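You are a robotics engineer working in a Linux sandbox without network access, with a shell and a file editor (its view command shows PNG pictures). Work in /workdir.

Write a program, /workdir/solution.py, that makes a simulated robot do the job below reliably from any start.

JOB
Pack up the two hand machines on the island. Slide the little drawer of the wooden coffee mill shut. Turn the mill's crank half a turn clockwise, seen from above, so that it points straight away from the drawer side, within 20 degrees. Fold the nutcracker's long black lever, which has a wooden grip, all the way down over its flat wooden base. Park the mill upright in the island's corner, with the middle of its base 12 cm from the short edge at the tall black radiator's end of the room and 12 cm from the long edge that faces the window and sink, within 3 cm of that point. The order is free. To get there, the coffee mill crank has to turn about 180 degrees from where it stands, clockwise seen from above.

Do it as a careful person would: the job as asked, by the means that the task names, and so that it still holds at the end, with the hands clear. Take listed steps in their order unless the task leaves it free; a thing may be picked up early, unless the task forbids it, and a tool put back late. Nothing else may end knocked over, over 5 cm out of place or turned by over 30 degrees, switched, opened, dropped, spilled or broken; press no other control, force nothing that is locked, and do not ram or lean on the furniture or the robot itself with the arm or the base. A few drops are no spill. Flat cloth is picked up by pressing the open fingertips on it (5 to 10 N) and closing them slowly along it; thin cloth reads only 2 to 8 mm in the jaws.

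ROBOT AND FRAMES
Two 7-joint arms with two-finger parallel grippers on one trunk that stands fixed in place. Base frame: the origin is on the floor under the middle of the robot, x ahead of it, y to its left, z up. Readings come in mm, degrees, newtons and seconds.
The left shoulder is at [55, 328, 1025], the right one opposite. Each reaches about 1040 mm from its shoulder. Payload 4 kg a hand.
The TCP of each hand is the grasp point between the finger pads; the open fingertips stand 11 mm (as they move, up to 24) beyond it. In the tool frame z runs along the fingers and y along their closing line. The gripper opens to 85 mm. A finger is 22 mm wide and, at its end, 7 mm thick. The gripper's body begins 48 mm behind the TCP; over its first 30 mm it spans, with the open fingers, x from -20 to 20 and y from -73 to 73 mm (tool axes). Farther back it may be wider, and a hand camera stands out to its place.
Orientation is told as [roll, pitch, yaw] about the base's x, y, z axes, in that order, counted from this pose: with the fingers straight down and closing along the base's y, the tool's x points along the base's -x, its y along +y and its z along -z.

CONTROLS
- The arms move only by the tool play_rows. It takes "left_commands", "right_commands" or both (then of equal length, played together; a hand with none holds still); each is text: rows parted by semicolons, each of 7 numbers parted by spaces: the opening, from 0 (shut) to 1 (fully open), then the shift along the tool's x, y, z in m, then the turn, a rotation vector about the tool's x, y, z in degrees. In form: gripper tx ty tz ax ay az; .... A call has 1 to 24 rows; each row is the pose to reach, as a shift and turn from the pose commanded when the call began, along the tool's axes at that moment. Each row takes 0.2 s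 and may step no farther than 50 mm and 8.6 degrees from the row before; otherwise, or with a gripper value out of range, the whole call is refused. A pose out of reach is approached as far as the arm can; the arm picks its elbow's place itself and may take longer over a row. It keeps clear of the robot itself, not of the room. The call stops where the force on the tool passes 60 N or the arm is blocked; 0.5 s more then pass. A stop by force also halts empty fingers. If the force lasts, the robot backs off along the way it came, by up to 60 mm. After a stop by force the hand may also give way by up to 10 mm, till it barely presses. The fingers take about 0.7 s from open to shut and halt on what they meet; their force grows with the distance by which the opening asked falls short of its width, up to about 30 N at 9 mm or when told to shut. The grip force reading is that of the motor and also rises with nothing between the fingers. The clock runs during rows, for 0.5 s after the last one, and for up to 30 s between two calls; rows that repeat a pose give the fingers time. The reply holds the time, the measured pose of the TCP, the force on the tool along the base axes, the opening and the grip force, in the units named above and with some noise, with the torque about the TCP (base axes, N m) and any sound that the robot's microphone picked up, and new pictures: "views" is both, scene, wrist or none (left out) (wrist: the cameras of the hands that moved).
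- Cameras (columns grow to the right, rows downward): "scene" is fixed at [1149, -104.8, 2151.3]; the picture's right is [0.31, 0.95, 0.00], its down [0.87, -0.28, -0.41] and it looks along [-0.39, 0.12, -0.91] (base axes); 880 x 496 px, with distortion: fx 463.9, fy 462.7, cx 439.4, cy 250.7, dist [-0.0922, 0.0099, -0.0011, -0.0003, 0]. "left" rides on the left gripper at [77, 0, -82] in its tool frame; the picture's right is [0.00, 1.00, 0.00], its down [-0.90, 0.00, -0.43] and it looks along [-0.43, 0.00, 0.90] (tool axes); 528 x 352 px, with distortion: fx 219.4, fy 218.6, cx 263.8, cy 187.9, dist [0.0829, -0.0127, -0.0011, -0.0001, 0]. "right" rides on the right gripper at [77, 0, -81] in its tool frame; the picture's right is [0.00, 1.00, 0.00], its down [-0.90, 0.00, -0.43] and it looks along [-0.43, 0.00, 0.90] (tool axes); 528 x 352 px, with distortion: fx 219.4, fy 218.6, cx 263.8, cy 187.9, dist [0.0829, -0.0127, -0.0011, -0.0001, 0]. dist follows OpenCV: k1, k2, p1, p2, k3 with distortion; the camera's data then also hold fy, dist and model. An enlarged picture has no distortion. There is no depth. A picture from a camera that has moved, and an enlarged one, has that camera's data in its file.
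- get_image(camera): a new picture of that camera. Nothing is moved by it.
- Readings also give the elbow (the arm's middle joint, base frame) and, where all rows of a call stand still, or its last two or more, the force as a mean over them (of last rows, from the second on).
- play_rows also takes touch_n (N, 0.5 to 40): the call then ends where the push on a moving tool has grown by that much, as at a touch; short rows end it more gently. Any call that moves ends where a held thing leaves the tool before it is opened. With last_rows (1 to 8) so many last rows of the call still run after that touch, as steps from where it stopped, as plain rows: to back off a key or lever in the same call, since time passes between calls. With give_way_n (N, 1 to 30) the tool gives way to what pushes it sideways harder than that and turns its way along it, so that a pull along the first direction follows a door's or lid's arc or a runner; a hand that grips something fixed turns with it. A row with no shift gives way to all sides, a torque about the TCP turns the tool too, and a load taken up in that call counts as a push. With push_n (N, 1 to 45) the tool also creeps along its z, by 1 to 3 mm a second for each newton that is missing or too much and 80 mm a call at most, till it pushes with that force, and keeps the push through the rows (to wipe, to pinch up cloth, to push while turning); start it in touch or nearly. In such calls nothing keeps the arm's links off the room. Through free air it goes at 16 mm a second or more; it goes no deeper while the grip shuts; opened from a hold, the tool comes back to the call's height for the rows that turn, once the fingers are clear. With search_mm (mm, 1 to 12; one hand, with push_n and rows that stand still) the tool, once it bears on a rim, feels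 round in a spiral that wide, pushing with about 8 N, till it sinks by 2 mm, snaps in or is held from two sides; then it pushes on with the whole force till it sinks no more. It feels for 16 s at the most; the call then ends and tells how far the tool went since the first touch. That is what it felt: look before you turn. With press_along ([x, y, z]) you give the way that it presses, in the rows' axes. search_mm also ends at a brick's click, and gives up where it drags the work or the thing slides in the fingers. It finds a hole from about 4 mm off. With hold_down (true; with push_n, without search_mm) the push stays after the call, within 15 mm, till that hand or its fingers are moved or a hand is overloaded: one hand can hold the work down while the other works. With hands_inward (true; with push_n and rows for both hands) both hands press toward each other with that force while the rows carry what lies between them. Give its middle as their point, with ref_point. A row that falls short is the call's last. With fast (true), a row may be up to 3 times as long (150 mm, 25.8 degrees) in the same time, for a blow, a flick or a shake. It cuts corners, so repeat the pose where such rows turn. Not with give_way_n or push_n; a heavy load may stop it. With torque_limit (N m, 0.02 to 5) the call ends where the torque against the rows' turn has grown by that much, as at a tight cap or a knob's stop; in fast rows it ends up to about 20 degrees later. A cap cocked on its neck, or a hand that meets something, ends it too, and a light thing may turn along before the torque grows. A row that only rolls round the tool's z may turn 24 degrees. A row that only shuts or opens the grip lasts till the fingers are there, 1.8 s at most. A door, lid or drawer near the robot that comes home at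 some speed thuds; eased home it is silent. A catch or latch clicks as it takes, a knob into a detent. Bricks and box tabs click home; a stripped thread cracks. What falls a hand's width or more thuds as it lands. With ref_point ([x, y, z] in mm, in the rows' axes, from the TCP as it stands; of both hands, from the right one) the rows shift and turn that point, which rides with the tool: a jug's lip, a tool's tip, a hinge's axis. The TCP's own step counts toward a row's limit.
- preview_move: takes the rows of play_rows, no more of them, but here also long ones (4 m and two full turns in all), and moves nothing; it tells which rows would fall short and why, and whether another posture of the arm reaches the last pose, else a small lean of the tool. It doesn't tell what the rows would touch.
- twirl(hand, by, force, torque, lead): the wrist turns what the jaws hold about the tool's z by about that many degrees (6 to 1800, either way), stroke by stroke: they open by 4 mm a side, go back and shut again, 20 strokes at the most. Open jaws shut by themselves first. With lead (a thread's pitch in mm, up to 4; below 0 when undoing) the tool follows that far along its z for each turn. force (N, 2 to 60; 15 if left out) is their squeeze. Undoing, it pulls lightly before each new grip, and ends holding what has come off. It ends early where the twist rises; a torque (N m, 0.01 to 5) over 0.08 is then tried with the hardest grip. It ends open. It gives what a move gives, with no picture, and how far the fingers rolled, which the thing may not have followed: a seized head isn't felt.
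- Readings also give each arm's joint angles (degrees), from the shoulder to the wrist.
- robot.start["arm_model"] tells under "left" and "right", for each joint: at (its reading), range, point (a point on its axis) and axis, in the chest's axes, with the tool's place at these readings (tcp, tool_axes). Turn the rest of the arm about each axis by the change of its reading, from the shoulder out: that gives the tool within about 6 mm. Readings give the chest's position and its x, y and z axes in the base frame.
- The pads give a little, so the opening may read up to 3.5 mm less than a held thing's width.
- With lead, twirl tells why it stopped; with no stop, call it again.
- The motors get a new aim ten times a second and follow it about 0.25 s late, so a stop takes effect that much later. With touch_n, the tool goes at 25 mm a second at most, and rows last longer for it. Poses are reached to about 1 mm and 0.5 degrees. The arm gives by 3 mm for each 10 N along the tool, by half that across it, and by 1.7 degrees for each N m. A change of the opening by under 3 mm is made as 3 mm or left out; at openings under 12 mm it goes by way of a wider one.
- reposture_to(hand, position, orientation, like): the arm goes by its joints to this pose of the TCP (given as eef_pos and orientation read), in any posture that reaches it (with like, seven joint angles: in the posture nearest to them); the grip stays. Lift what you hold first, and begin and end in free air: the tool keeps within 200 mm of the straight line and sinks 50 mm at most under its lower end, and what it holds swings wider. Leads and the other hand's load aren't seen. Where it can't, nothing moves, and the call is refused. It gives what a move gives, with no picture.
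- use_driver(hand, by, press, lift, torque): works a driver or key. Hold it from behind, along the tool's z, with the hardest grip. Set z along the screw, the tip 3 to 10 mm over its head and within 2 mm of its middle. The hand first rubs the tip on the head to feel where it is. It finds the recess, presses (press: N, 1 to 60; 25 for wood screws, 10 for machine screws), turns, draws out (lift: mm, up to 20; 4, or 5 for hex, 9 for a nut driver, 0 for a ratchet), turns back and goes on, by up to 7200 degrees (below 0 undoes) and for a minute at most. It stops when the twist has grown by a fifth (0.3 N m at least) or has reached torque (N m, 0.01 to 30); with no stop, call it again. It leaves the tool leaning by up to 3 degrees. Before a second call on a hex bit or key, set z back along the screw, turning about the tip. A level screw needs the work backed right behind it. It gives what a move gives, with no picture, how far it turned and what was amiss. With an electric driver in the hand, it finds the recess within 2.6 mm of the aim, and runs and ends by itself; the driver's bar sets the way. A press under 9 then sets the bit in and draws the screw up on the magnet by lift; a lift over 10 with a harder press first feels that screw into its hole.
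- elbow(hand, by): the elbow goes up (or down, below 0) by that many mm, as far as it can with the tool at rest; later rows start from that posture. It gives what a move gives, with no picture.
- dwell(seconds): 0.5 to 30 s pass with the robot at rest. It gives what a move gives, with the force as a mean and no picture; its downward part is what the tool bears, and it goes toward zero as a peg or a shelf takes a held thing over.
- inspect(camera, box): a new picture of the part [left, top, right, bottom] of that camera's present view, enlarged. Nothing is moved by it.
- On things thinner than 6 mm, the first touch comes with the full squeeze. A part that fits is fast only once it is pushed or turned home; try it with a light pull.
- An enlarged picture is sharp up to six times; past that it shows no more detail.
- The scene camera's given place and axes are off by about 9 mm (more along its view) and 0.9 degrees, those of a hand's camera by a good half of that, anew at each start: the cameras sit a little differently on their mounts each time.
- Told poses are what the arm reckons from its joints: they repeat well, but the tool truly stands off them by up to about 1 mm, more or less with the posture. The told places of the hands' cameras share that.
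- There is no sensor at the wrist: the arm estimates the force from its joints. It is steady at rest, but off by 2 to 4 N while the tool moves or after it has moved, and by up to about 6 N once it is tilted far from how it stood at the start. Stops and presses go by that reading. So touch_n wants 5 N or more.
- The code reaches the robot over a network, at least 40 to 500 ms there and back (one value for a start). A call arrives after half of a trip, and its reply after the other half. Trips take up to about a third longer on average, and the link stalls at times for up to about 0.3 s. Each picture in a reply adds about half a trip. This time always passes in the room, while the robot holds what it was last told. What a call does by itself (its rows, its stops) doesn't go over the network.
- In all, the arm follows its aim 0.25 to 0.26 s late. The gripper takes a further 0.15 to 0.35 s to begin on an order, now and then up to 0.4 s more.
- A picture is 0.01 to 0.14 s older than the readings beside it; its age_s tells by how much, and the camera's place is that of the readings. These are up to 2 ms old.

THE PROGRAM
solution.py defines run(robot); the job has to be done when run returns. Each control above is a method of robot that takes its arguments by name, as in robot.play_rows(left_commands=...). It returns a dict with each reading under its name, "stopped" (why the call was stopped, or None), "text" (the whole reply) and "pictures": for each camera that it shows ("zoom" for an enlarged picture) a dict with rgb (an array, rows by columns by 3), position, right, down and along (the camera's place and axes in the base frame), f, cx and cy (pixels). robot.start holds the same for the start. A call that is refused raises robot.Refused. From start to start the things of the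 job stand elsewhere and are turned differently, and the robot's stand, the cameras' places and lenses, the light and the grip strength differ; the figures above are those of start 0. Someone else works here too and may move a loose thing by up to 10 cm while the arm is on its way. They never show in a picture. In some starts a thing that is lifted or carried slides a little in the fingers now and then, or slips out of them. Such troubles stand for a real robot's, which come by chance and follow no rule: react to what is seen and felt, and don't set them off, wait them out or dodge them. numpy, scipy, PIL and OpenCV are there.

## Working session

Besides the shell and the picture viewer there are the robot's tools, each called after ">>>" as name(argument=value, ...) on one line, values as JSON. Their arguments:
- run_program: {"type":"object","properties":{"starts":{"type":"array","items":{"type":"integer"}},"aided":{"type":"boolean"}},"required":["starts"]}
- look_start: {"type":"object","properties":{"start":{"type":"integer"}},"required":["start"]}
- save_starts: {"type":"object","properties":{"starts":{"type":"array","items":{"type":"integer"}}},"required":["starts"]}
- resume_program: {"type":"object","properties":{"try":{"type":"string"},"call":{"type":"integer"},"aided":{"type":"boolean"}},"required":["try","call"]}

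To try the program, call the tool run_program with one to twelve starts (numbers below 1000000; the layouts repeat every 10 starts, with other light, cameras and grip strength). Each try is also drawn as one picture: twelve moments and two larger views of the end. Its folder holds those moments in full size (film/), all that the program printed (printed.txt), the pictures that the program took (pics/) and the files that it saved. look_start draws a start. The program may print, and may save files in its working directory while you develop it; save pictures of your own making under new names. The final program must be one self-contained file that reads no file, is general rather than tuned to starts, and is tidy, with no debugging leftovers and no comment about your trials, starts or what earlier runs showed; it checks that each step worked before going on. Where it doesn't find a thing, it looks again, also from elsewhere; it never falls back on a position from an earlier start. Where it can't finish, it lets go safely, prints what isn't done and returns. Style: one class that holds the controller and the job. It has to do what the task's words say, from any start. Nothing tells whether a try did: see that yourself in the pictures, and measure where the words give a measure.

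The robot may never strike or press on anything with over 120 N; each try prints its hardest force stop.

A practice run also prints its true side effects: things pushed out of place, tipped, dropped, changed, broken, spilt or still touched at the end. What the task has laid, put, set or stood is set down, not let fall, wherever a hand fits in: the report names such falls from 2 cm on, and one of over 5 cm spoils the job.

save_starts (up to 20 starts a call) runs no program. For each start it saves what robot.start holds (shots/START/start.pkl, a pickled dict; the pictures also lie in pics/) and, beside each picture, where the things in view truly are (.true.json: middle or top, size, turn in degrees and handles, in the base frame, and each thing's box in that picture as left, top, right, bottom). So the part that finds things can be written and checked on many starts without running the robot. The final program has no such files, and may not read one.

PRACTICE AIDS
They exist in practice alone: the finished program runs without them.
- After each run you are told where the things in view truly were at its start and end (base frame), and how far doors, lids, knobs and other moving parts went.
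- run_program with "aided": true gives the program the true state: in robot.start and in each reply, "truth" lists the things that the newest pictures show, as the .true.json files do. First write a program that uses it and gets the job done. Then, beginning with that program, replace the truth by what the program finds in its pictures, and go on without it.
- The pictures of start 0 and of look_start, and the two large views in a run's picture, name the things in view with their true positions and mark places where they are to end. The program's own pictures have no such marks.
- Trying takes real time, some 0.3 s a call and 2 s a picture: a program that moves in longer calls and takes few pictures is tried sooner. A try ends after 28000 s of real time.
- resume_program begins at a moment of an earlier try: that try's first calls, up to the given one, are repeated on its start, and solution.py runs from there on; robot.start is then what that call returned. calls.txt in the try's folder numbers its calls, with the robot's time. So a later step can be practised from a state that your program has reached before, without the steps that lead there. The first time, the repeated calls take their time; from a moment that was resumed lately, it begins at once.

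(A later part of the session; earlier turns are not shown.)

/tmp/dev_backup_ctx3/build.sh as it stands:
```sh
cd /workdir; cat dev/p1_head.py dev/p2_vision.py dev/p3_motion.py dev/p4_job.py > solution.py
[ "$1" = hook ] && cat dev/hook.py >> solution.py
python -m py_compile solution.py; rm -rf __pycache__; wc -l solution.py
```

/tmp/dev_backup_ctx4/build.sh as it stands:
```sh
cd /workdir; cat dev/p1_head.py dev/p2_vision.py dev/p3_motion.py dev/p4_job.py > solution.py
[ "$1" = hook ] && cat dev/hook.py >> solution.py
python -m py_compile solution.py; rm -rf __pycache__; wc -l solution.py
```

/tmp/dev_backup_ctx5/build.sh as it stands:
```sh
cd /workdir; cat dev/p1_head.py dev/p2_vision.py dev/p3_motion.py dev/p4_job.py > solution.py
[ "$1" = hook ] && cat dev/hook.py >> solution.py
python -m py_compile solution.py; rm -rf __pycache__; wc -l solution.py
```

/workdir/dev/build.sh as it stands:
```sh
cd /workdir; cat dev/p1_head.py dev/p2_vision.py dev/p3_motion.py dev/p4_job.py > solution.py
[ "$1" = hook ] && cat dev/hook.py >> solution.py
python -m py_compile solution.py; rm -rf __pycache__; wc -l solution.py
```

```bash
cd /workdir; awk '/PLAN \(.hopper/{p=1} /PLAN \(.crank/{p=0} /PLAN \(.drawer/{p=0} p' runs/023_start8/log.txt | cut -c1-260
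```

```text
233 PLAN ('hopper', 'left', np.int64(30)) [ 968.4  358.7  287.6  130.1   49.7  793.7 -321.5   44.8   -1.2] from [ 554.8  -84.6  287.6  130.1   49.7  793.7 -321.5   44.8   -1.2] posture [ 66.1  34.9   0.   39.7  21.7 106.6 -90.1]
238    repo r [ 366.8 -312.1 1252.4] F [1.5 1.1 0.6] g 85.2 q [ 16  -1  13  70   0 108 -35] T [ 555.   -84.   -73.   129.3   50.   795.  -322.    45.    -0. ] (0, 910.0)   
240    repo r [ 217.5 -403.4 1255.9] F [ 1.7  0.3 -0.4] g 85.2 q [-25 -20   0  83   0 110   0] T [ 555.   -84.   -73.   129.3   50.   795.  -322.    45.    -0. ] (0, 910.0)   
244    repo l [ 418.2  254.8 1252.2] F [-1.6  1.9 -1.8] g 85.2 q [ 19   8  -1  61  11 108 -45] T [ 555.   -84.   -73.   129.3   50.   795.  -322.    45.    -0. ] (0, 910.0)   
248    repo l [ 375.7 -111.9 1164.5] F [-0.4  2.1 -1.1] g 85.2 q [ 66  35  -1  39  22 107 -90] T [ 555.   -84.   -73.   129.3   50.   795.  -322.    45.    -0. ] (0, 910.0)   
249  look nutcracker ['scene'] ['s0.81/453'] step [-0.1  0.  -0.  -0.1] err [-1.3  0.6 -0.3 -1.3] sd [0.9 0.9 0.1 0.3]
249  look mill ['left', 'scene'] ['l0.79/224', 's0.94/452'] step [-0.1  0.  -0.1 -0.3  0.2] err [-0.3 -0.6  0.5  0.5 -0.2] sd [0.7 0.7 0.2 0.3 0.3]
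252    play l [ 375.9 -111.7 1164.7] F [-0.4  1.9 -0.8] g 85.2 q [ 66  35  -1  39  22 107 -90] T [ 555.   -84.   -73.   129.3   50.   795.  -322.    45.    -0. ] (0, 910.0)   
260    play l [ 488.4 -124.1 1041.6] F [-0.8  1.3 -0.7] g 85.2 q [  83   58   19   63   61   89 -118] T [ 555.   -84.   -73.   129.3   50.   795.  -322.    45.    -0. ] (0, 910.0)   
261  look nutcracker ['scene'] ['s0.80/448'] step [-0.   0.  -0.  -0.1] err [-1.4  0.5 -0.3 -1.4] sd [0.9 0.8 0.1 0.2]
261  look mill ['left', 'scene'] ['l0.67/243', 'l0.69/277', 's0.94/437'] step [ 0.1  0.1 -0.  -0.1  0. ] err [-0.3 -0.5  0.5  0.4 -0.1] sd [0.7 0.7 0.2 0.3 0.3]
280    play l [ 553.8  -84.5 1028.2] F [-1.3  1.8 -1.1] g 85.2 q [  78   57   20   68   64   80 -121] T [ 555.   -84.   -73.   129.3   50.   795.  -322.    45.    -0. ] (0, 910.0)   
280 close_in True err [-0.3 -0.5  0.5  0.4 -0.1]
281    play l [ 553.6  -85.  1027.9] F [-1.3  1.4 -1. ] g 79.5 q [  78   57   20   68   64   80 -121] T [ 555.   -84.   -72.   129.3   50.   795.  -322.    45.    -0. ] (0, 910.0)   
283    play l [ 553.6  -85.3 1034.7] F [ -0.8   1.8 -19.5] g 79.5 q [  78   57   20   68   64   81 -120] T [ 555.   -84.   -72.   129.3   50.   795.  -322.    45.    -0. ] (0, 917.0)   
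305    play l [ 917.7  306.  1027.6] F [ -3.1   0.6 -11.3] g 78.3 q [  31   60   33   66   88   31 -129] T [ 916.   305.   -71.   129.3   49.4  795.  -322.    45.    -0. ] (2, 910.0)   
308    play l [ 967.8  355.1 1026.9] F [-4.7 -3.9 -8.1] g 76.8 q [  22   64   30   54   83   28 -120] T [ 961.   352.   -68.   129.    48.3  795.  -322.    45.    -0. ] (5, 909.0)   
310    play l [ 968.2  355.8 1030.7] F [-4.  -0.1 -7. ] g 85.2 q [  23   65   31   54   84   28 -122] T [ 960.   352.   -68.   128.9   48.3  795.  -322.    45.    -0. ] (4, 910.0)   
312    play l [ 968.6  356.3 1031.7] F [-3.9 -2.5 -5.5] g 85.2 q [  23   65   30   54   84   29 -121] T [ 960.   352.   -68.   128.9   48.3  795.  -322.    45.    -0. ] (4, 910.0)   
313    play l [ 968.3  356.1 1031.5] F [-5.3 -2.7 -3. ] g 85.2 q [  23   65   31   54   84   28 -121] T [ 960.   352.   -68.   128.9   48.3  795.  -322.    45.    -0. ] (4, 910.0)   
314    play l [ 967.5  355.8 1031. ] F [-7.1 -3.1 -0.9] g 85.2 q [  23   65   31   54   84   28 -122] T [ 960.   352.   -68.   128.9   48.3  795.  -322.    45.    -0. ] (4, 910.0)   
315    play l [ 966.6  355.4 1030.5] F [-9.4 -3.5  2.6] g 85.2 q [  23   65   31   55   84   28 -122] T [ 959.   351.   -68.   128.9   48.3  795.  -322.    45.    -0. ] (3, 910.0)   
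320    play l [ 903.7  320.4 1028.4] F [ 0.7  1.6 -1.3] g 85.2 q [  32   59   36   71   92   29 -135] T [ 955.   350.   -68.   128.8   48.3  795.  -322.    45.    -0. ] (0, 910.0)   
323    play l [ 820.1  271.8 1153.3] F [-1.2  0.7 -1.8] g 85.2 q [ 17  39  -1  51  42  58 -60] T [ 955.   350.   -68.   128.8   48.3  795.  -322.    45.    -0. ] (0, 910.0)   
324    play l [ 820.2  272.1 1153.6] F [-1.5  0.4 -1.1] g 85.2 q [ 17  39  -1  51  42  58 -60] T [ 955.   350.   -68.   128.8   48.3  795.  -322.    45.    -0. ] (0, 910.0)   
325  look mill ['left', 'scene'] ['l0.84/299', 's0.81/267'] step [-14.2  -5.7   4.4  -0.4  -0.7] err [ 0.3  0.4 -0.5  0.5  0.8] sd [1.1 1.2 0.3 0.5 0.5]
325 PLAN ('hopper', 'left', np.int64(30)) [ 968.5  358.6  276.5  129.3   49.1  793.7 -321.5   44.7   -1.4] from [ 955.3  350.4  291.5  129.3   49.1  793.7 -321.5   44.7   -1.4] posture [ 19.1  37.2   0.   52.3  42.3  60.  -60.8]
329    repo l [ 804.3  263.2 1165.1] F [ 0.   0.1 -1.9] g 85.2 q [ 19  37   0  53  43  60 -61] T [ 955.   350.   -68.   128.8   48.3  795.  -322.    45.    -0. ] (0, 910.0)   
330  look nutcracker ['scene'] ['s0.82/458'] step [-0. -0. -0. -0.] err [-1.4  0.5 -0.3 -1.4] sd [0.8 0.8 0.1 0.2]
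330  look mill ['left', 'scene'] ['l0.84/276', 's0.86/332'] step [-0.3 -0.2  0.  -0.  -0.1] err [-0.   0.2 -0.4  0.5  0.7] sd [1.  1.  0.2 0.4 0.4]
334    play l [ 804.   262.9 1165.7] F [-0.4  1.2 -1.4] g 85.2 q [ 19  37   0  53  43  60 -61] T [ 955.   350.   -68.   128.8   48.3  795.  -322.    45.    -0. ] (0, 910.0)   
341    play l [ 888.7  312.9 1040.9] F [-1.1  0.9 -1. ] g 85.2 q [  34   56   36   74   91   30 -133] T [ 955.   350.   -68.   128.8   48.3  795.  -322.    45.    -0. ] (0, 910.0)   
342  look nutcracker ['scene'] ['s0.82/460'] step [-0.  0. -0. -0.] err [-1.3  0.6 -0.3 -1.4] sd [0.8 0.7 0.1 0.2]
342  look mill ['left', 'scene'] ['l0.63/230', 'l0.64/257', 's0.86/290'] step [-0.1 -0.4  0.  -0.  -0.2] err [-0.1 -0.2 -0.4  0.4  0.6] sd [0.9 0.9 0.2 0.3 0.3]
359    play l [ 953.3  349.7 1028.7] F [-0.8  0.5 -0.1] g 85.2 q [  25   63   32   58   85   28 -123] T [ 955.   350.   -68.   128.8   48.3  795.  -322.    45.    -0. ] (0, 910.0)   
359 close_in True err [-0.1 -0.2 -0.4  0.4  0.6]
361    play l [ 953.2  348.9 1028. ] F [-1.7  2.7 -1.8] g 79.5 q [  25   63   33   59   86   27 -125] T [ 955.   350.   -68.   128.8   48.3  795.  -322.    45.    -0. ] (0, 910.0)   
362    play l [ 953.   348.9 1027.7] F [-1.3  2.8 -6.9] g 79.2 q [  25   63   33   59   86   27 -124] T [ 955.   350.   -68.   128.8   48.3  795.  -322.    45.    -0. ] (0, 910.0)   
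364    play l [ 966.3  361.1 1026.7] F [-5.4  5.1 -8.9] g 78.9 q [  14   58   21   68  142   23 -166] T [ 968.   361.   -82.   129.2   48.3  795.  -322.    45.    -0. ] (0, 910.0)   
366    play l [ 966.1  361.  1026.9] F [-0.5  2.4  0. ] g 85.2 q [  14   58   21   68  143   23 -166] T [ 967.   361.   -82.   129.2   48.3  795.  -322.    45.    -0. ] (0, 910.0)   
371    play l [ 895.5  339.1 1044.5] F [ 0.6  1.9 -0.3] g 85.2 q [   9   48    3   84  143   36 -155] T [ 967.   361.   -82.   129.2   48.3  795.  -322.    45.    -0. ] (0, 910.0)   
374    play l [ 800.7  313.1 1170. ] F [ 0.1  0.8 -1.9] g 85.2 q [  0  30 -17  66  42  44 -45] T [ 967.   361.   -82.   129.2   48.3  795.  -322.    45.    -0. ] (0, 910.0)   
375    play l [ 800.8  312.7 1170.5] F [-0.2  1.2 -1.7] g 85.2 q [  0  30 -17  66  42  44 -45] T [ 967.   361.   -82.   129.2   48.3  795.  -322.    45.    -0. ] (0, 910.0)   
376  look mill ['left', 'scene'] ['l0.85/279', 's0.88/355'] step [-0.9  0.   1.7  0.4 -0.1] err [0.3 0.6 0.4 0.5 0.4] sd [1.2 1.2 0.2 0.5 0.5]
```

```bash
cd /workdir; sh dev/build.sh; grep -c "truth" solution.py; cp solution.py /tmp/sol_v1.py
```

```text
1343 solution.py
0
```

>>> run_program(starts=[100,101,102,103,104,105,106,107,108,109])

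```text
start 100: the program ran to its end; ended at 411 s after 154 calls; force stops 0; side effects: none; picture: runs/024_start100/film.png
truly, at the start (base frame, mm): coffee mill drawer middle [499.0, -16.0, 945.0], slid to 50.0 (shut 0.0, open 70.0); coffee mill crank middle [507.0, -28.0, 1098.0], turned to 90.0 degrees (shut 0.0, open 360.0); nutcracker lever middle [884.0, 49.0, 1112.0], turned to 74.9 degrees (shut 75.0, open 0.0); coffee mill middle [540.0, -78.0, 985.0], turned -146.0 degrees; island far end top [850.0, 20.0, 910.0], turned -180.0 degrees; front right hob knob middle [497.0, 535.0, 928.0], turned to 0.0 degrees (shut 0.0, open 150.0); rear right hob knob middle [497.0, 605.0, 928.0], turned to 0.0 degrees (shut 0.0, open 150.0); front right burner cap middle [640.0, 525.0, 941.0], turned 180.0 degrees; front left hob knob middle [497.0, 675.0, 928.0], turned to 0.0 degrees (shut 0.0, open 150.0)
truly, at the end (base frame, mm): coffee mill drawer middle [499.0, -203.0, 945.0], slid to 0.0 (shut 0.0, open 70.0); coffee mill crank middle [549.0, -272.0, 1098.0], turned to 269.2 degrees (shut 0.0, open 360.0); nutcracker lever middle [774.0, 49.0, 967.0], turned to -0.0 degrees (shut 75.0, open 0.0); coffee mill middle [513.0, -224.0, 985.0], turned -145.0 degrees; island far end top [850.0, 20.0, 910.0], turned -180.0 degrees
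truly, parts that move: coffee mill drawer slides from 0 (shut) to 70 (open) mm: 50 at the start, -0 to 50 on the way, 0 at the end; coffee mill crank turns from 0 (shut) to 360 (open) degrees: 90 at the start, 88.4 to 269.2 on the way, 269.2 at the end; nutcracker lever turns from 75 (shut) to 0 (open) degrees: 74.9 at the start, -0 to 74.9 on the way, -0 at the end; front right hob knob turns from 0 (shut) to 150 (open) degrees: 0 at the start, 0 to 0 on the way, 0 at the end; rear right hob knob turns from 0 (shut) to 150 (open) degrees: 0 at the start, 0 to 0 on the way, 0 at the end; front left hob knob turns from 0 (shut) to 150 (open) degrees: 0 at the start, 0 to 0 on the way, 0 at the end
Both machines are packed up.

start 101: the program ran to its end; ended at 367 s after 155 calls; force stops 0; side effects: none; picture: runs/024_start101/film.png
truly, at the start (base frame, mm): coffee mill drawer middle [643.0, -282.0, 945.0], slid to 50.0 (shut 0.0, open 70.0); coffee mill crank middle [641.0, -268.0, 1098.0], turned to 90.0 degrees (shut 0.0, open 360.0); nutcracker lever middle [808.0, 140.0, 1112.0], turned to 74.9 degrees (shut 75.0, open 0.0); coffee mill middle [636.0, -208.0, 985.0], turned 5.0 degrees; island far end top [900.0, 20.0, 910.0], turned -180.0 degrees; front right hob knob middle [547.0, 535.0, 928.0], turned to 0.0 degrees (shut 0.0, open 150.0); rear right hob knob middle [547.0, 605.0, 928.0], turned to 0.0 degrees (shut 0.0, open 150.0); front right burner cap middle [690.0, 525.0, 941.0], turned 180.0 degrees; front left hob knob middle [547.0, 675.0, 928.0], turned to 0.0 degrees (shut 0.0, open 150.0)
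truly, at the end (base frame, mm): coffee mill drawer middle [571.0, -241.0, 945.0], slid to 0.0 (shut 0.0, open 70.0); coffee mill crank middle [545.0, -161.0, 1098.0], turned to 271.6 degrees (shut 0.0, open 360.0); nutcracker lever middle [698.0, 140.0, 967.0], turned to -0.0 degrees (shut 75.0, open 0.0); coffee mill middle [563.0, -218.0, 985.0], turned 20.0 degrees; island far end top [900.0, 20.0, 910.0], turned -180.0 degrees
truly, parts that move: coffee mill drawer slides from 0 (shut) to 70 (open) mm: 50 at the start, -0 to 50 on the way, 0 at the end; coffee mill crank turns from 0 (shut) to 360 (open) degrees: 90 at the start, 90 to 271.6 on the way, 271.6 at the end; nutcracker lever turns from 75 (shut) to 0 (open) degrees: 74.9 at the start, -0 to 74.9 on the way, -0 at the end; front right hob knob turns from 0 (shut) to 150 (open) degrees: 0 at the start, 0 to 0 on the way, 0 at the end; rear right hob knob turns from 0 (shut) to 150 (open) degrees: 0 at the start, 0 to 0 on the way, 0 at the end; front left hob knob turns from 0 (shut) to 150 (open) degrees: 0 at the start, 0 to 0 on the way, 0 at the end
Both machines are packed up.

start 102: the program ran to its end; ended at 401 s after 161 calls; force stops 0; side effects: none; picture: runs/024_start102/film.png
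truly, at the start (base frame, mm): coffee mill drawer middle [666.0, -303.0, 945.0], slid to 50.0 (shut 0.0, open 70.0); coffee mill crank middle [677.0, -293.0, 1098.0], turned to 90.0 degrees (shut 0.0, open 360.0); nutcracker lever middle [884.0, 195.0, 1112.0], turned to 74.9 degrees (shut 75.0, open 0.0); coffee mill middle [719.0, -250.0, 985.0], turned -45.0 degrees; island far end top [850.0, 20.0, 910.0], turned -180.0 degrees; front right hob knob middle [497.0, 535.0, 928.0], turned to 0.0 degrees (shut 0.0, open 150.0); rear right hob knob middle [497.0, 605.0, 928.0], turned to 0.0 degrees (shut 0.0, open 150.0); front right burner cap middle [640.0, 525.0, 941.0], turned 180.0 degrees; front left hob knob middle [497.0, 675.0, 928.0], turned to 0.0 degrees (shut 0.0, open 150.0)
truly, at the end (base frame, mm): coffee mill drawer middle [494.0, -236.0, 945.0], slid to 0.0 (shut 0.0, open 70.0); coffee mill crank middle [555.0, -177.0, 1098.0], turned to 269.7 degrees (shut 0.0, open 360.0); nutcracker lever middle [774.0, 195.0, 967.0], turned to -0.0 degrees (shut 75.0, open 0.0); coffee mill middle [512.0, -219.0, 985.0], turned -46.0 degrees; island far end top [850.0, 20.0, 910.0], turned -180.0 degrees
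truly, parts that move: coffee mill drawer slides from 0 (shut) to 70 (open) mm: 50 at the start, -0 to 50 on the way, 0 at the end; coffee mill crank turns from 0 (shut) to 360 (open) degrees: 90 at the start, 90 to 269.7 on the way, 269.7 at the end; nutcracker lever turns from 75 (shut) to 0 (open) degrees: 74.9 at the start, -0 to 74.9 on the way, -0 at the end; front right hob knob turns from 0 (shut) to 150 (open) degrees: 0 at the start, 0 to 0 on the way, 0 at the end; rear right hob knob turns from 0 (shut) to 150 (open) degrees: 0 at the start, 0 to 0 on the way, 0 at the end; front left hob knob turns from 0 (shut) to 150 (open) degrees: 0 at the start, 0 to 0 on the way, 0 at the end
Both machines are packed up.

start 103: the program ran to its end; ended at 362 s after 154 calls; force stops 0; side effects: none; picture: runs/024_start103/film.png
truly, at the start (base frame, mm): coffee mill drawer middle [497.0, -785.0, 945.0], slid to 50.0 (shut 0.0, open 70.0); coffee mill crank middle [494.0, -770.0, 1098.0], turned to 90.0 degrees (shut 0.0, open 360.0); nutcracker lever middle [675.0, -477.0, 1112.0], turned to 74.9 degrees (shut 75.0, open 0.0); coffee mill middle [484.0, -711.0, 985.0], turned 10.0 degrees; island far end top [651.0, -622.0, 910.0], turned 135.0 degrees
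truly, at the end (base frame, mm): coffee mill drawer middle [250.0, -575.0, 945.0], slid to 0.0 (shut 0.0, open 70.0); coffee mill crank middle [238.0, -492.0, 1098.0], turned to 272.4 degrees (shut 0.0, open 360.0); nutcracker lever middle [597.0, -399.0, 967.0], turned to -0.0 degrees (shut 75.0, open 0.0); coffee mill middle [246.0, -551.0, 985.0], turned 10.0 degrees; island far end top [651.0, -622.0, 910.0], turned 135.0 degrees
truly, parts that move: coffee mill drawer slides from 0 (shut) to 70 (open) mm: 50 at the start, -0 to 50 on the way, 0 at the end; coffee mill crank turns from 0 (shut) to 360 (open) degrees: 90 at the start, 89.5 to 272.4 on the way, 272.4 at the end; nutcracker lever turns from 75 (shut) to 0 (open) degrees: 74.9 at the start, 0 to 74.9 on the way, -0 at the end; front right hob knob turns from 0 (shut) to 150 (open) degrees: 0 at the start, 0 to 0 on the way, 0 at the end
Both machines are packed up.

start 104: the program ran to its end; ended at 373 s after 154 calls; force stops 0; side effects: none; picture: runs/024_start104/film.png
truly, at the start (base frame, mm): coffee mill drawer middle [564.0, -156.0, 945.0], slid to 50.0 (shut 0.0, open 70.0); coffee mill crank middle [572.0, -143.0, 1098.0], turned to 90.0 degrees (shut 0.0, open 360.0); nutcracker lever middle [733.0, 90.0, 1112.0], turned to 74.9 degrees (shut 75.0, open 0.0); coffee mill middle [601.0, -91.0, 985.0], turned -29.0 degrees; island far end top [850.0, -30.0, 910.0], turned -180.0 degrees; front right hob knob middle [497.0, 485.0, 928.0], turned to 0.0 degrees (shut 0.0, open 150.0); rear right hob knob middle [497.0, 555.0, 928.0], turned to 0.0 degrees (shut 0.0, open 150.0); front right burner cap middle [640.0, 475.0, 941.0], turned 180.0 degrees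; front left hob knob middle [497.0, 625.0, 928.0], turned to 0.0 degrees (shut 0.0, open 150.0); bench nutcracker middle [644.0, 90.0, 947.0], turned -180.0 degrees; rear left hob knob middle [497.0, 695.0, 928.0], turned to 0.0 degrees (shut 0.0, open 150.0); right pan support middle [740.0, 475.0, 942.0], turned -90.0 degrees
truly, at the end (base frame, mm): coffee mill drawer middle [499.0, -283.0, 945.0], slid to 0.0 (shut 0.0, open 70.0); coffee mill crank middle [557.0, -222.0, 1098.0], turned to 272.7 degrees (shut 0.0, open 360.0); nutcracker lever middle [623.0, 90.0, 967.0], turned to -0.0 degrees (shut 75.0, open 0.0); coffee mill middle [515.0, -265.0, 985.0], turned -42.0 degrees; island far end top [850.0, -30.0, 910.0], turned -180.0 degrees; front right hob knob middle [497.0, 485.0, 928.0], turned to 0.0 degrees (shut 0.0, open 150.0)
truly, parts that move: coffee mill drawer slides from 0 (shut) to 70 (open) mm: 50 at the start, -0 to 50 on the way, 0 at the end; coffee mill crank turns from 0 (shut) to 360 (open) degrees: 90 at the start, 89.6 to 272.7 on the way, 272.7 at the end; nutcracker lever turns from 75 (shut) to 0 (open) degrees: 74.9 at the start, 0 to 75 on the way, -0 at the end; front right hob knob turns from 0 (shut) to 150 (open) degrees: 0 at the start, 0 to 0 on the way, 0 at the end; rear right hob knob turns from 0 (shut) to 150 (open) degrees: 0 at the start, 0 to 0 on the way, 0 at the end; front left hob knob turns from 0 (shut) to 150 (open) degrees: 0 at the start, 0 to 0 on the way, 0 at the end; rear left hob knob turns from 0 (shut) to 150 (open) degrees: 0 at the start, 0 to 0 on the way, 0 at the end
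Both machines are packed up.

start 105: the program ran to its end; ended at 405 s after 165 calls; force stops 0; side effects: none; picture: runs/024_start105/film.png
truly, at the start (base frame, mm): coffee mill drawer middle [638.0, -188.0, 945.0], slid to 50.0 (shut 0.0, open 70.0); coffee mill crank middle [627.0, -198.0, 1098.0], turned to 90.0 degrees (shut 0.0, open 360.0); nutcracker lever middle [739.0, 140.0, 1112.0], turned to 74.9 degrees (shut 75.0, open 0.0); coffee mill middle [585.0, -241.0, 985.0], turned 135.0 degrees; island far end top [850.0, 20.0, 910.0], turned -180.0 degrees; front right hob knob middle [497.0, 535.0, 928.0], turned to 0.0 degrees (shut 0.0, open 150.0); rear right hob knob middle [497.0, 605.0, 928.0], turned to 0.0 degrees (shut 0.0, open 150.0); front right burner cap middle [640.0, 525.0, 941.0], turned 180.0 degrees; bench nutcracker middle [650.0, 140.0, 947.0], turned -180.0 degrees; front left hob knob middle [497.0, 675.0, 928.0], turned to 0.0 degrees (shut 0.0, open 150.0)
truly, at the end (base frame, mm): coffee mill drawer middle [527.0, -200.0, 945.0], slid to 0.0 (shut 0.0, open 70.0); coffee mill crank middle [466.0, -258.0, 1098.0], turned to 272.9 degrees (shut 0.0, open 360.0); nutcracker lever middle [629.0, 140.0, 967.0], turned to -0.0 degrees (shut 75.0, open 0.0); coffee mill middle [510.0, -217.0, 985.0], turned 135.0 degrees; island far end top [850.0, 20.0, 910.0], turned -180.0 degrees
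truly, parts that move: coffee mill drawer slides from 0 (shut) to 70 (open) mm: 50 at the start, -0 to 50 on the way, 0 at the end; coffee mill crank turns from 0 (shut) to 360 (open) degrees: 90 at the start, 89.9 to 272.9 on the way, 272.9 at the end; nutcracker lever turns from 75 (shut) to 0 (open) degrees: 74.9 at the start, 0 to 75 on the way, -0 at the end; front right hob knob turns from 0 (shut) to 150 (open) degrees: 0 at the start, 0 to 0 on the way, 0 at the end; rear right hob knob turns from 0 (shut) to 150 (open) degrees: 0 at the start, 0 to 0 on the way, 0 at the end; front left hob knob turns from 0 (shut) to 150 (open) degrees: 0 at the start, 0 to 0 on the way, 0 at the end
Both machines are packed up.

start 106: the program ran to its end; ended at 377 s after 146 calls; force stops 0; side effects: none; picture: runs/024_start106/film.png
truly, at the start (base frame, mm): coffee mill drawer middle [486.0, -16.0, 945.0], slid to 50.0 (shut 0.0, open 70.0); coffee mill crank middle [499.0, -9.0, 1098.0], turned to 90.0 degrees (shut 0.0, open 360.0); nutcracker lever middle [840.0, 2.0, 1112.0], turned to 74.9 degrees (shut 75.0, open 0.0); coffee mill middle [552.0, 19.0, 985.0], turned -62.0 degrees; island far end top [720.0, 150.0, 910.0], turned 90.0 degrees
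truly, at the end (base frame, mm): coffee mill drawer middle [472.0, 466.0, 945.0], slid to 0.0 (shut 0.0, open 70.0); coffee mill crank middle [521.0, 535.0, 1098.0], turned to 273.1 degrees (shut 0.0, open 360.0); nutcracker lever middle [840.0, 112.0, 967.0], turned to -0.0 degrees (shut 75.0, open 0.0); coffee mill middle [485.0, 487.0, 985.0], turned -33.0 degrees; island far end top [720.0, 150.0, 910.0], turned 90.0 degrees
truly, parts that move: coffee mill drawer slides from 0 (shut) to 70 (open) mm: 50 at the start, -0 to 50 on the way, 0 at the end; coffee mill crank turns from 0 (shut) to 360 (open) degrees: 90 at the start, 89.7 to 273.1 on the way, 273.1 at the end; nutcracker lever turns from 75 (shut) to 0 (open) degrees: 74.9 at the start, -0 to 74.9 on the way, -0 at the end
Both machines are packed up.

start 107: the program ran to its end; ended at 464 s after 189 calls; force stops 0; side effects: none; picture: runs/024_start107/film.png
truly, at the start (base frame, mm): coffee mill drawer middle [765.0, -14.0, 945.0], slid to 50.0 (shut 0.0, open 70.0); coffee mill crank middle [773.0, -26.0, 1098.0], turned to 90.0 degrees (shut 0.0, open 360.0); nutcracker lever middle [884.0, 106.0, 1112.0], turned to 74.9 degrees (shut 75.0, open 0.0); coffee mill middle [808.0, -75.0, 985.0], turned -145.0 degrees; island far end top [850.0, 20.0, 910.0], turned -180.0 degrees; front right hob knob middle [497.0, 535.0, 928.0], turned to 0.0 degrees (shut 0.0, open 150.0); rear right hob knob middle [497.0, 605.0, 928.0], turned to 0.0 degrees (shut 0.0, open 150.0); front right burner cap middle [640.0, 525.0, 941.0], turned 180.0 degrees; front left hob knob middle [497.0, 675.0, 928.0], turned to 0.0 degrees (shut 0.0, open 150.0)
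truly, at the end (base frame, mm): coffee mill drawer middle [495.0, -201.0, 945.0], slid to 0.0 (shut 0.0, open 70.0); coffee mill crank middle [549.0, -267.0, 1098.0], turned to 272.7 degrees (shut 0.0, open 360.0); nutcracker lever middle [774.0, 105.0, 967.0], turned to -0.0 degrees (shut 75.0, open 0.0); coffee mill middle [512.0, -220.0, 985.0], turned -139.0 degrees; island far end top [850.0, 20.0, 910.0], turned -180.0 degrees
truly, parts that move: coffee mill drawer slides from 0 (shut) to 70 (open) mm: 50 at the start, -0 to 50 on the way, 0 at the end; coffee mill crank turns from 0 (shut) to 360 (open) degrees: 90 at the start, 87.2 to 272.7 on the way, 272.7 at the end; nutcracker lever turns from 75 (shut) to 0 (open) degrees: 74.9 at the start, 0 to 74.9 on the way, -0 at the end; front right hob knob turns from 0 (shut) to 150 (open) degrees: 0 at the start, 0 to 0 on the way, 0 at the end; rear right hob knob turns from 0 (shut) to 150 (open) degrees: 0 at the start, 0 to 0 on the way, 0 at the end; front left hob knob turns from 0 (shut) to 150 (open) degrees: 0 at the start, 0 to 0 on the way, 0 at the end
Both machines are packed up.

start 108: the program ran to its end; ended at 776 s after 259 calls; force stops 0; side effects: none; picture: runs/024_start108/film.png
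truly, at the start (base frame, mm): coffee mill drawer middle [578.0, -155.0, 945.0], slid to 50.0 (shut 0.0, open 70.0); coffee mill crank middle [573.0, -141.0, 1098.0], turned to 90.0 degrees (shut 0.0, open 360.0); nutcracker lever middle [823.0, -294.0, 1112.0], turned to 74.9 degrees (shut 75.0, open 0.0); coffee mill middle [555.0, -84.0, 985.0], turned 18.0 degrees; island far end top [898.0, -49.0, 910.0], turned 45.0 degrees
truly, at the end (base frame, mm): coffee mill drawer middle [962.0, 321.0, 945.0], slid to 0.0 (shut 0.0, open 70.0); coffee mill crank middle [951.0, 405.0, 1098.0], turned to 270.8 degrees (shut 0.0, open 360.0); nutcracker lever middle [901.0, -216.0, 967.0], turned to -0.0 degrees (shut 75.0, open 0.0); coffee mill middle [959.0, 346.0, 985.0], turned 8.0 degrees; island far end top [898.0, -49.0, 910.0], turned 45.0 degrees
truly, parts that move: coffee mill drawer slides from 0 (shut) to 70 (open) mm: 50 at the start, -0 to 50.5 on the way, 0 at the end; coffee mill crank turns from 0 (shut) to 360 (open) degrees: 90 at the start, 89.8 to 272.5 on the way, 270.8 at the end; nutcracker lever turns from 75 (shut) to 0 (open) degrees: 74.9 at the start, -0 to 74.9 on the way, -0 at the end
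Both machines are packed up.

start 109: the program ran to its end; ended at 409 s after 149 calls; force stops 0; side effects: none; picture: runs/024_start109/film.png
truly, at the start (base frame, mm): coffee mill drawer middle [471.0, 198.0, 945.0], slid to 50.0 (shut 0.0, open 70.0); coffee mill crank middle [478.0, 185.0, 1098.0], turned to 90.0 degrees (shut 0.0, open 360.0); nutcracker lever middle [840.0, 113.0, 1112.0], turned to 74.9 degrees (shut 75.0, open 0.0); coffee mill middle [504.0, 131.0, 985.0], turned -154.0 degrees; island far end top [720.0, 250.0, 910.0], turned 90.0 degrees
truly, at the end (base frame, mm): coffee mill drawer middle [461.0, 595.0, 945.0], slid to 0.0 (shut 0.0, open 70.0); coffee mill crank middle [539.0, 563.0, 1098.0], turned to 273.3 degrees (shut 0.0, open 360.0); nutcracker lever middle [840.0, 223.0, 967.0], turned to -0.0 degrees (shut 75.0, open 0.0); coffee mill middle [484.0, 587.0, 985.0], turned -110.0 degrees; island far end top [720.0, 250.0, 910.0], turned 90.0 degrees
truly, parts that move: coffee mill drawer slides from 0 (shut) to 70 (open) mm: 50 at the start, -0 to 50 on the way, 0 at the end; coffee mill crank turns from 0 (shut) to 360 (open) degrees: 90 at the start, 90 to 273.4 on the way, 273.3 at the end; nutcracker lever turns from 75 (shut) to 0 (open) degrees: 74.9 at the start, -0 to 75 on the way, -0 at the end
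Both machines are packed up.
```

```bash
cd /workdir; cp solution.py dev/sol_v1.py; ls runs/024_start108; cut -c1-150 runs/024_start108/calls.txt | awk 'NR>85' | grep -v "dwell\|inspect" | head -130
```

```text
calls.txt
film
film.png
pics
printed.txt
solution.py
86 269.4 s play_rows
88 275.3 s play_rows
89 277.4 s play_rows
90 279.4 s play_rows
92 281.5 s get_image
94 289.3 s reposture_to
95 292.2 s reposture_to
97 297.2 s reposture_to
98 300.8 s reposture_to
101 304.2 s get_image
103 309.4 s play_rows
104 309.9 s preview_move
105 317.8 s play_rows
108 321.3 s get_image
110 341.0 s play_rows
111 342.9 s play_rows
112 345.5 s play_rows
113 357.6 s play_rows
115 361.1 s play_rows
116 363.0 s play_rows
117 364.6 s play_rows
118 366.2 s play_rows
119 369.4 s play_rows
120 371.1 s play_rows
122 374.1 s play_rows
124 380.1 s play_rows
125 381.8 s play_rows
127 383.8 s get_image
129 398.0 s reposture_to
132 401.5 s get_image
134 410.4 s play_rows
135 411.0 s preview_move
136 419.5 s play_rows
139 423.0 s get_image
141 444.8 s play_rows
142 446.8 s play_rows
143 448.4 s play_rows
144 464.9 s play_rows
145 467.3 s play_rows
147 472.9 s play_rows
148 476.4 s play_rows
149 478.0 s play_rows
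151 480.1 s get_image
153 485.7 s reposture_to
156 489.1 s get_image
158 494.2 s play_rows
159 494.7 s preview_move
160 499.9 s play_rows
163 503.2 s get_image
165 510.7 s play_rows
166 512.9 s play_rows
167 517.9 s play_rows
168 520.0 s play_rows
170 525.6 s play_rows
171 527.8 s play_rows
172 530.1 s play_rows
174 532.2 s get_image
176 538.4 s reposture_to
177 541.4 s reposture_to
178 544.3 s reposture_to
179 547.0 s reposture_to
182 550.4 s get_image
184 557.4 s play_rows
185 557.9 s preview_move
186 565.6 s play_rows
189 569.1 s get_image
191 583.9 s play_rows
192 586.1 s play_rows
193 587.4 s play_rows
194 589.6 s play_rows
195 591.8 s play_rows
196 594.2 s play_rows
198 599.8 s play_rows
199 603.3 s play_rows
200 605.0 s play_rows
202 606.9 s get_image
204 614.5 s reposture_to
205 617.5 s reposture_to
206 620.4 s reposture_to
209 623.9 s get_image
211 629.5 s play_rows
212 630.0 s preview_move
213 640.2 s play_rows
216 643.6 s get_image
218 663.1 s play_rows
219 666.3 s play_rows
220 671.9 s play_rows
221 673.5 s play_rows
223 679.2 s play_rows
224 682.1 s play_rows
225 684.6 s play_rows
227 686.7 s get_image
229 693.5 s reposture_to
230 696.4 s reposture_to
231 699.5 s reposture_to
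234 703.1 s get_image
236 709.7 s play_rows
237 710.3 s preview_move
238 717.9 s play_rows
241 721.3 s get_image
243 739.8 s play_rows
244 742.4 s play_rows
245 743.5 s play_rows
246 745.7 s play_rows
247 748.1 s play_rows
249 753.6 s play_rows
250 757.1 s play_rows
251 758.7 s play_rows
253 760.7 s get_image
255 768.7 s reposture_to
256 771.5 s reposture_to
```

View /workdir/runs/024_start108/film.png

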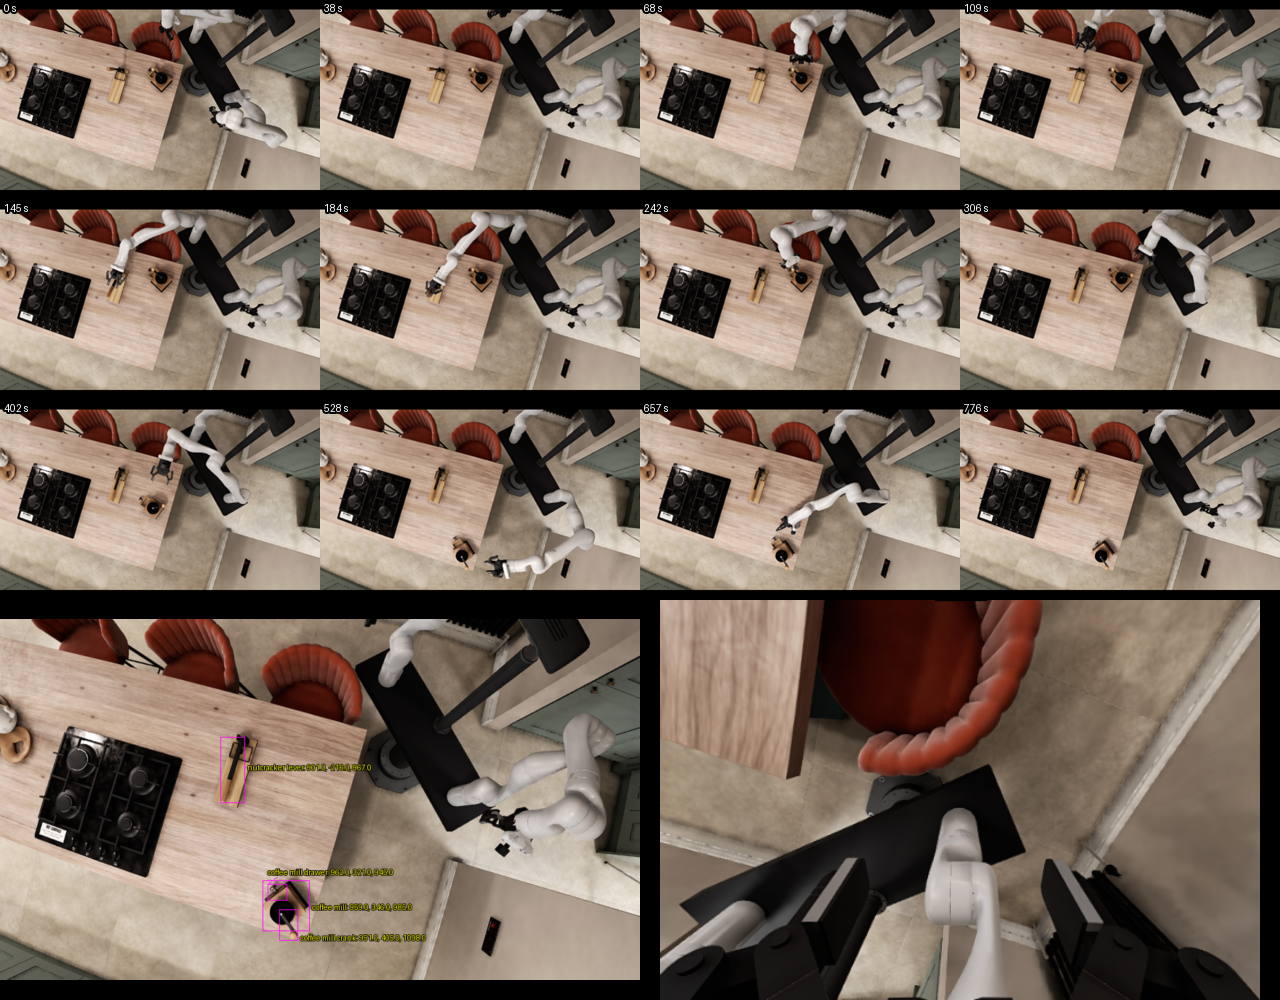

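```bash
cd /workdir; sh dev/build.sh hook; cat runs/024_start108/printed.txt; ls runs/024_start108/pics | head -80 | tr '\n' ' '
```

```text
1405 solution.py
Both machines are packed up.
000_left.json 000_left.png 000_right.json 000_right.png 000_scene.json 000_scene.png 015_zoom.json 015_zoom.png 016_zoom.json 016_zoom.png 020_right.json 020_right.png 021_zoom.json 021_zoom.png 026_right.json 026_right.png 027_zoom.json 027_zoom.png 036_zoom.json 036_zoom.png 038_right.json 038_right.png 039_zoom.json 039_zoom.png 046_zoom.json 046_zoom.png 047_right.json 047_right.png 048_zoom.json 048_zoom.png 061_right.json 061_right.png 063_zoom.json 063_zoom.png 066_zoom.json 066_zoom.png 067_right.json 067_right.png 069_zoom.json 069_zoom.png 075_zoom.json 075_zoom.png 076_right.json 076_right.png 092_right.json 092_right.png 096_zoom.json 096_zoom.png 097_right.json 097_right.png 098_zoom.json 098_zoom.png 104_zoom.json 104_zoom.png 105_right.json 105_right.png 106_zoom.json 106_zoom.png 119_right.json 119_right.png 120_zoom.json 120_zoom.png 128_zoom.json 128_zoom.png 129_left.json 129_left.png 130_zoom.json 130_zoom.png 136_zoom.json 136_zoom.png 137_left.json 137_left.png 138_zoom.json 138_zoom.png 159_left.json 159_left.png 160_zoom.json 160_zoom.png 163_zoom.json 163_zoom.png 
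```

>>> run_program(starts=[108,118], aided=true)

```text
start 108: the program ran to its end; ended at 620 s after 208 calls; force stops 0; side effects: none; picture: runs/025_start108/film.png
truly, at the start (base frame, mm): coffee mill drawer middle [578.0, -155.0, 945.0], slid to 50.0 (shut 0.0, open 70.0); coffee mill crank middle [573.0, -141.0, 1098.0], turned to 90.0 degrees (shut 0.0, open 360.0); nutcracker lever middle [823.0, -294.0, 1112.0], turned to 74.9 degrees (shut 75.0, open 0.0); coffee mill middle [555.0, -84.0, 985.0], turned 18.0 degrees; island far end top [898.0, -49.0, 910.0], turned 45.0 degrees
truly, at the end (base frame, mm): coffee mill drawer middle [970.0, 335.0, 945.0], slid to 0.0 (shut 0.0, open 70.0); coffee mill crank middle [951.0, 418.0, 1098.0], turned to 272.1 degrees (shut 0.0, open 360.0); nutcracker lever middle [901.0, -216.0, 967.0], turned to -0.0 degrees (shut 75.0, open 0.0); coffee mill middle [964.0, 359.0, 985.0], turned 14.0 degrees; island far end top [898.0, -49.0, 910.0], turned 45.0 degrees
truly, parts that move: coffee mill drawer slides from 0 (shut) to 70 (open) mm: 50 at the start, -0 to 50 on the way, 0 at the end; coffee mill crank turns from 0 (shut) to 360 (open) degrees: 90 at the start, 89.1 to 272.1 on the way, 272.1 at the end; nutcracker lever turns from 75 (shut) to 0 (open) degrees: 74.9 at the start, -0 to 74.9 on the way, -0 at the end
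Both machines are packed up.
leR (1) leR (1) crR (0) hoL (0) hoL (1) crL (1) drL (1)
off 5 crank 182 drawer 0.0 lever -0.0 nut moved 0 tilt 6 cpu 132

start 118: the program ran to its end; ended at 530 s after 204 calls; force stops 0; side effects: none; picture: runs/025_start118/film.png
truly, at the start (base frame, mm): coffee mill drawer middle [578.0, -155.0, 945.0], slid to 50.0 (shut 0.0, open 70.0); coffee mill crank middle [573.0, -141.0, 1098.0], turned to 90.0 degrees (shut 0.0, open 360.0); nutcracker lever middle [823.0, -294.0, 1112.0], turned to 74.9 degrees (shut 75.0, open 0.0); coffee mill middle [555.0, -84.0, 985.0], turned 18.0 degrees; island far end top [898.0, -49.0, 910.0], turned 45.0 degrees
truly, at the end (base frame, mm): coffee mill drawer middle [967.0, 339.0, 945.0], slid to 0.0 (shut 0.0, open 70.0); coffee mill crank middle [954.0, 423.0, 1098.0], turned to 271.8 degrees (shut 0.0, open 360.0); nutcracker lever middle [901.0, -216.0, 967.0], turned to -0.0 degrees (shut 75.0, open 0.0); coffee mill middle [962.0, 363.0, 985.0], turned 10.0 degrees; island far end top [898.0, -49.0, 910.0], turned 45.0 degrees
truly, parts that move: coffee mill drawer slides from 0 (shut) to 70 (open) mm: 50 at the start, -0 to 50 on the way, 0 at the end; coffee mill crank turns from 0 (shut) to 360 (open) degrees: 90 at the start, 89.3 to 271.8 on the way, 271.8 at the end; nutcracker lever turns from 75 (shut) to 0 (open) degrees: 74.9 at the start, -0 to 74.9 on the way, -0 at the end
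Both machines are packed up.
leR (2) leR (1) ! crR (1) hoL (1) hoL (1) crL (1) drL (1)
off 7 crank 182 drawer 0.0 lever -0.0 nut moved 0 tilt 5 cpu 145
```

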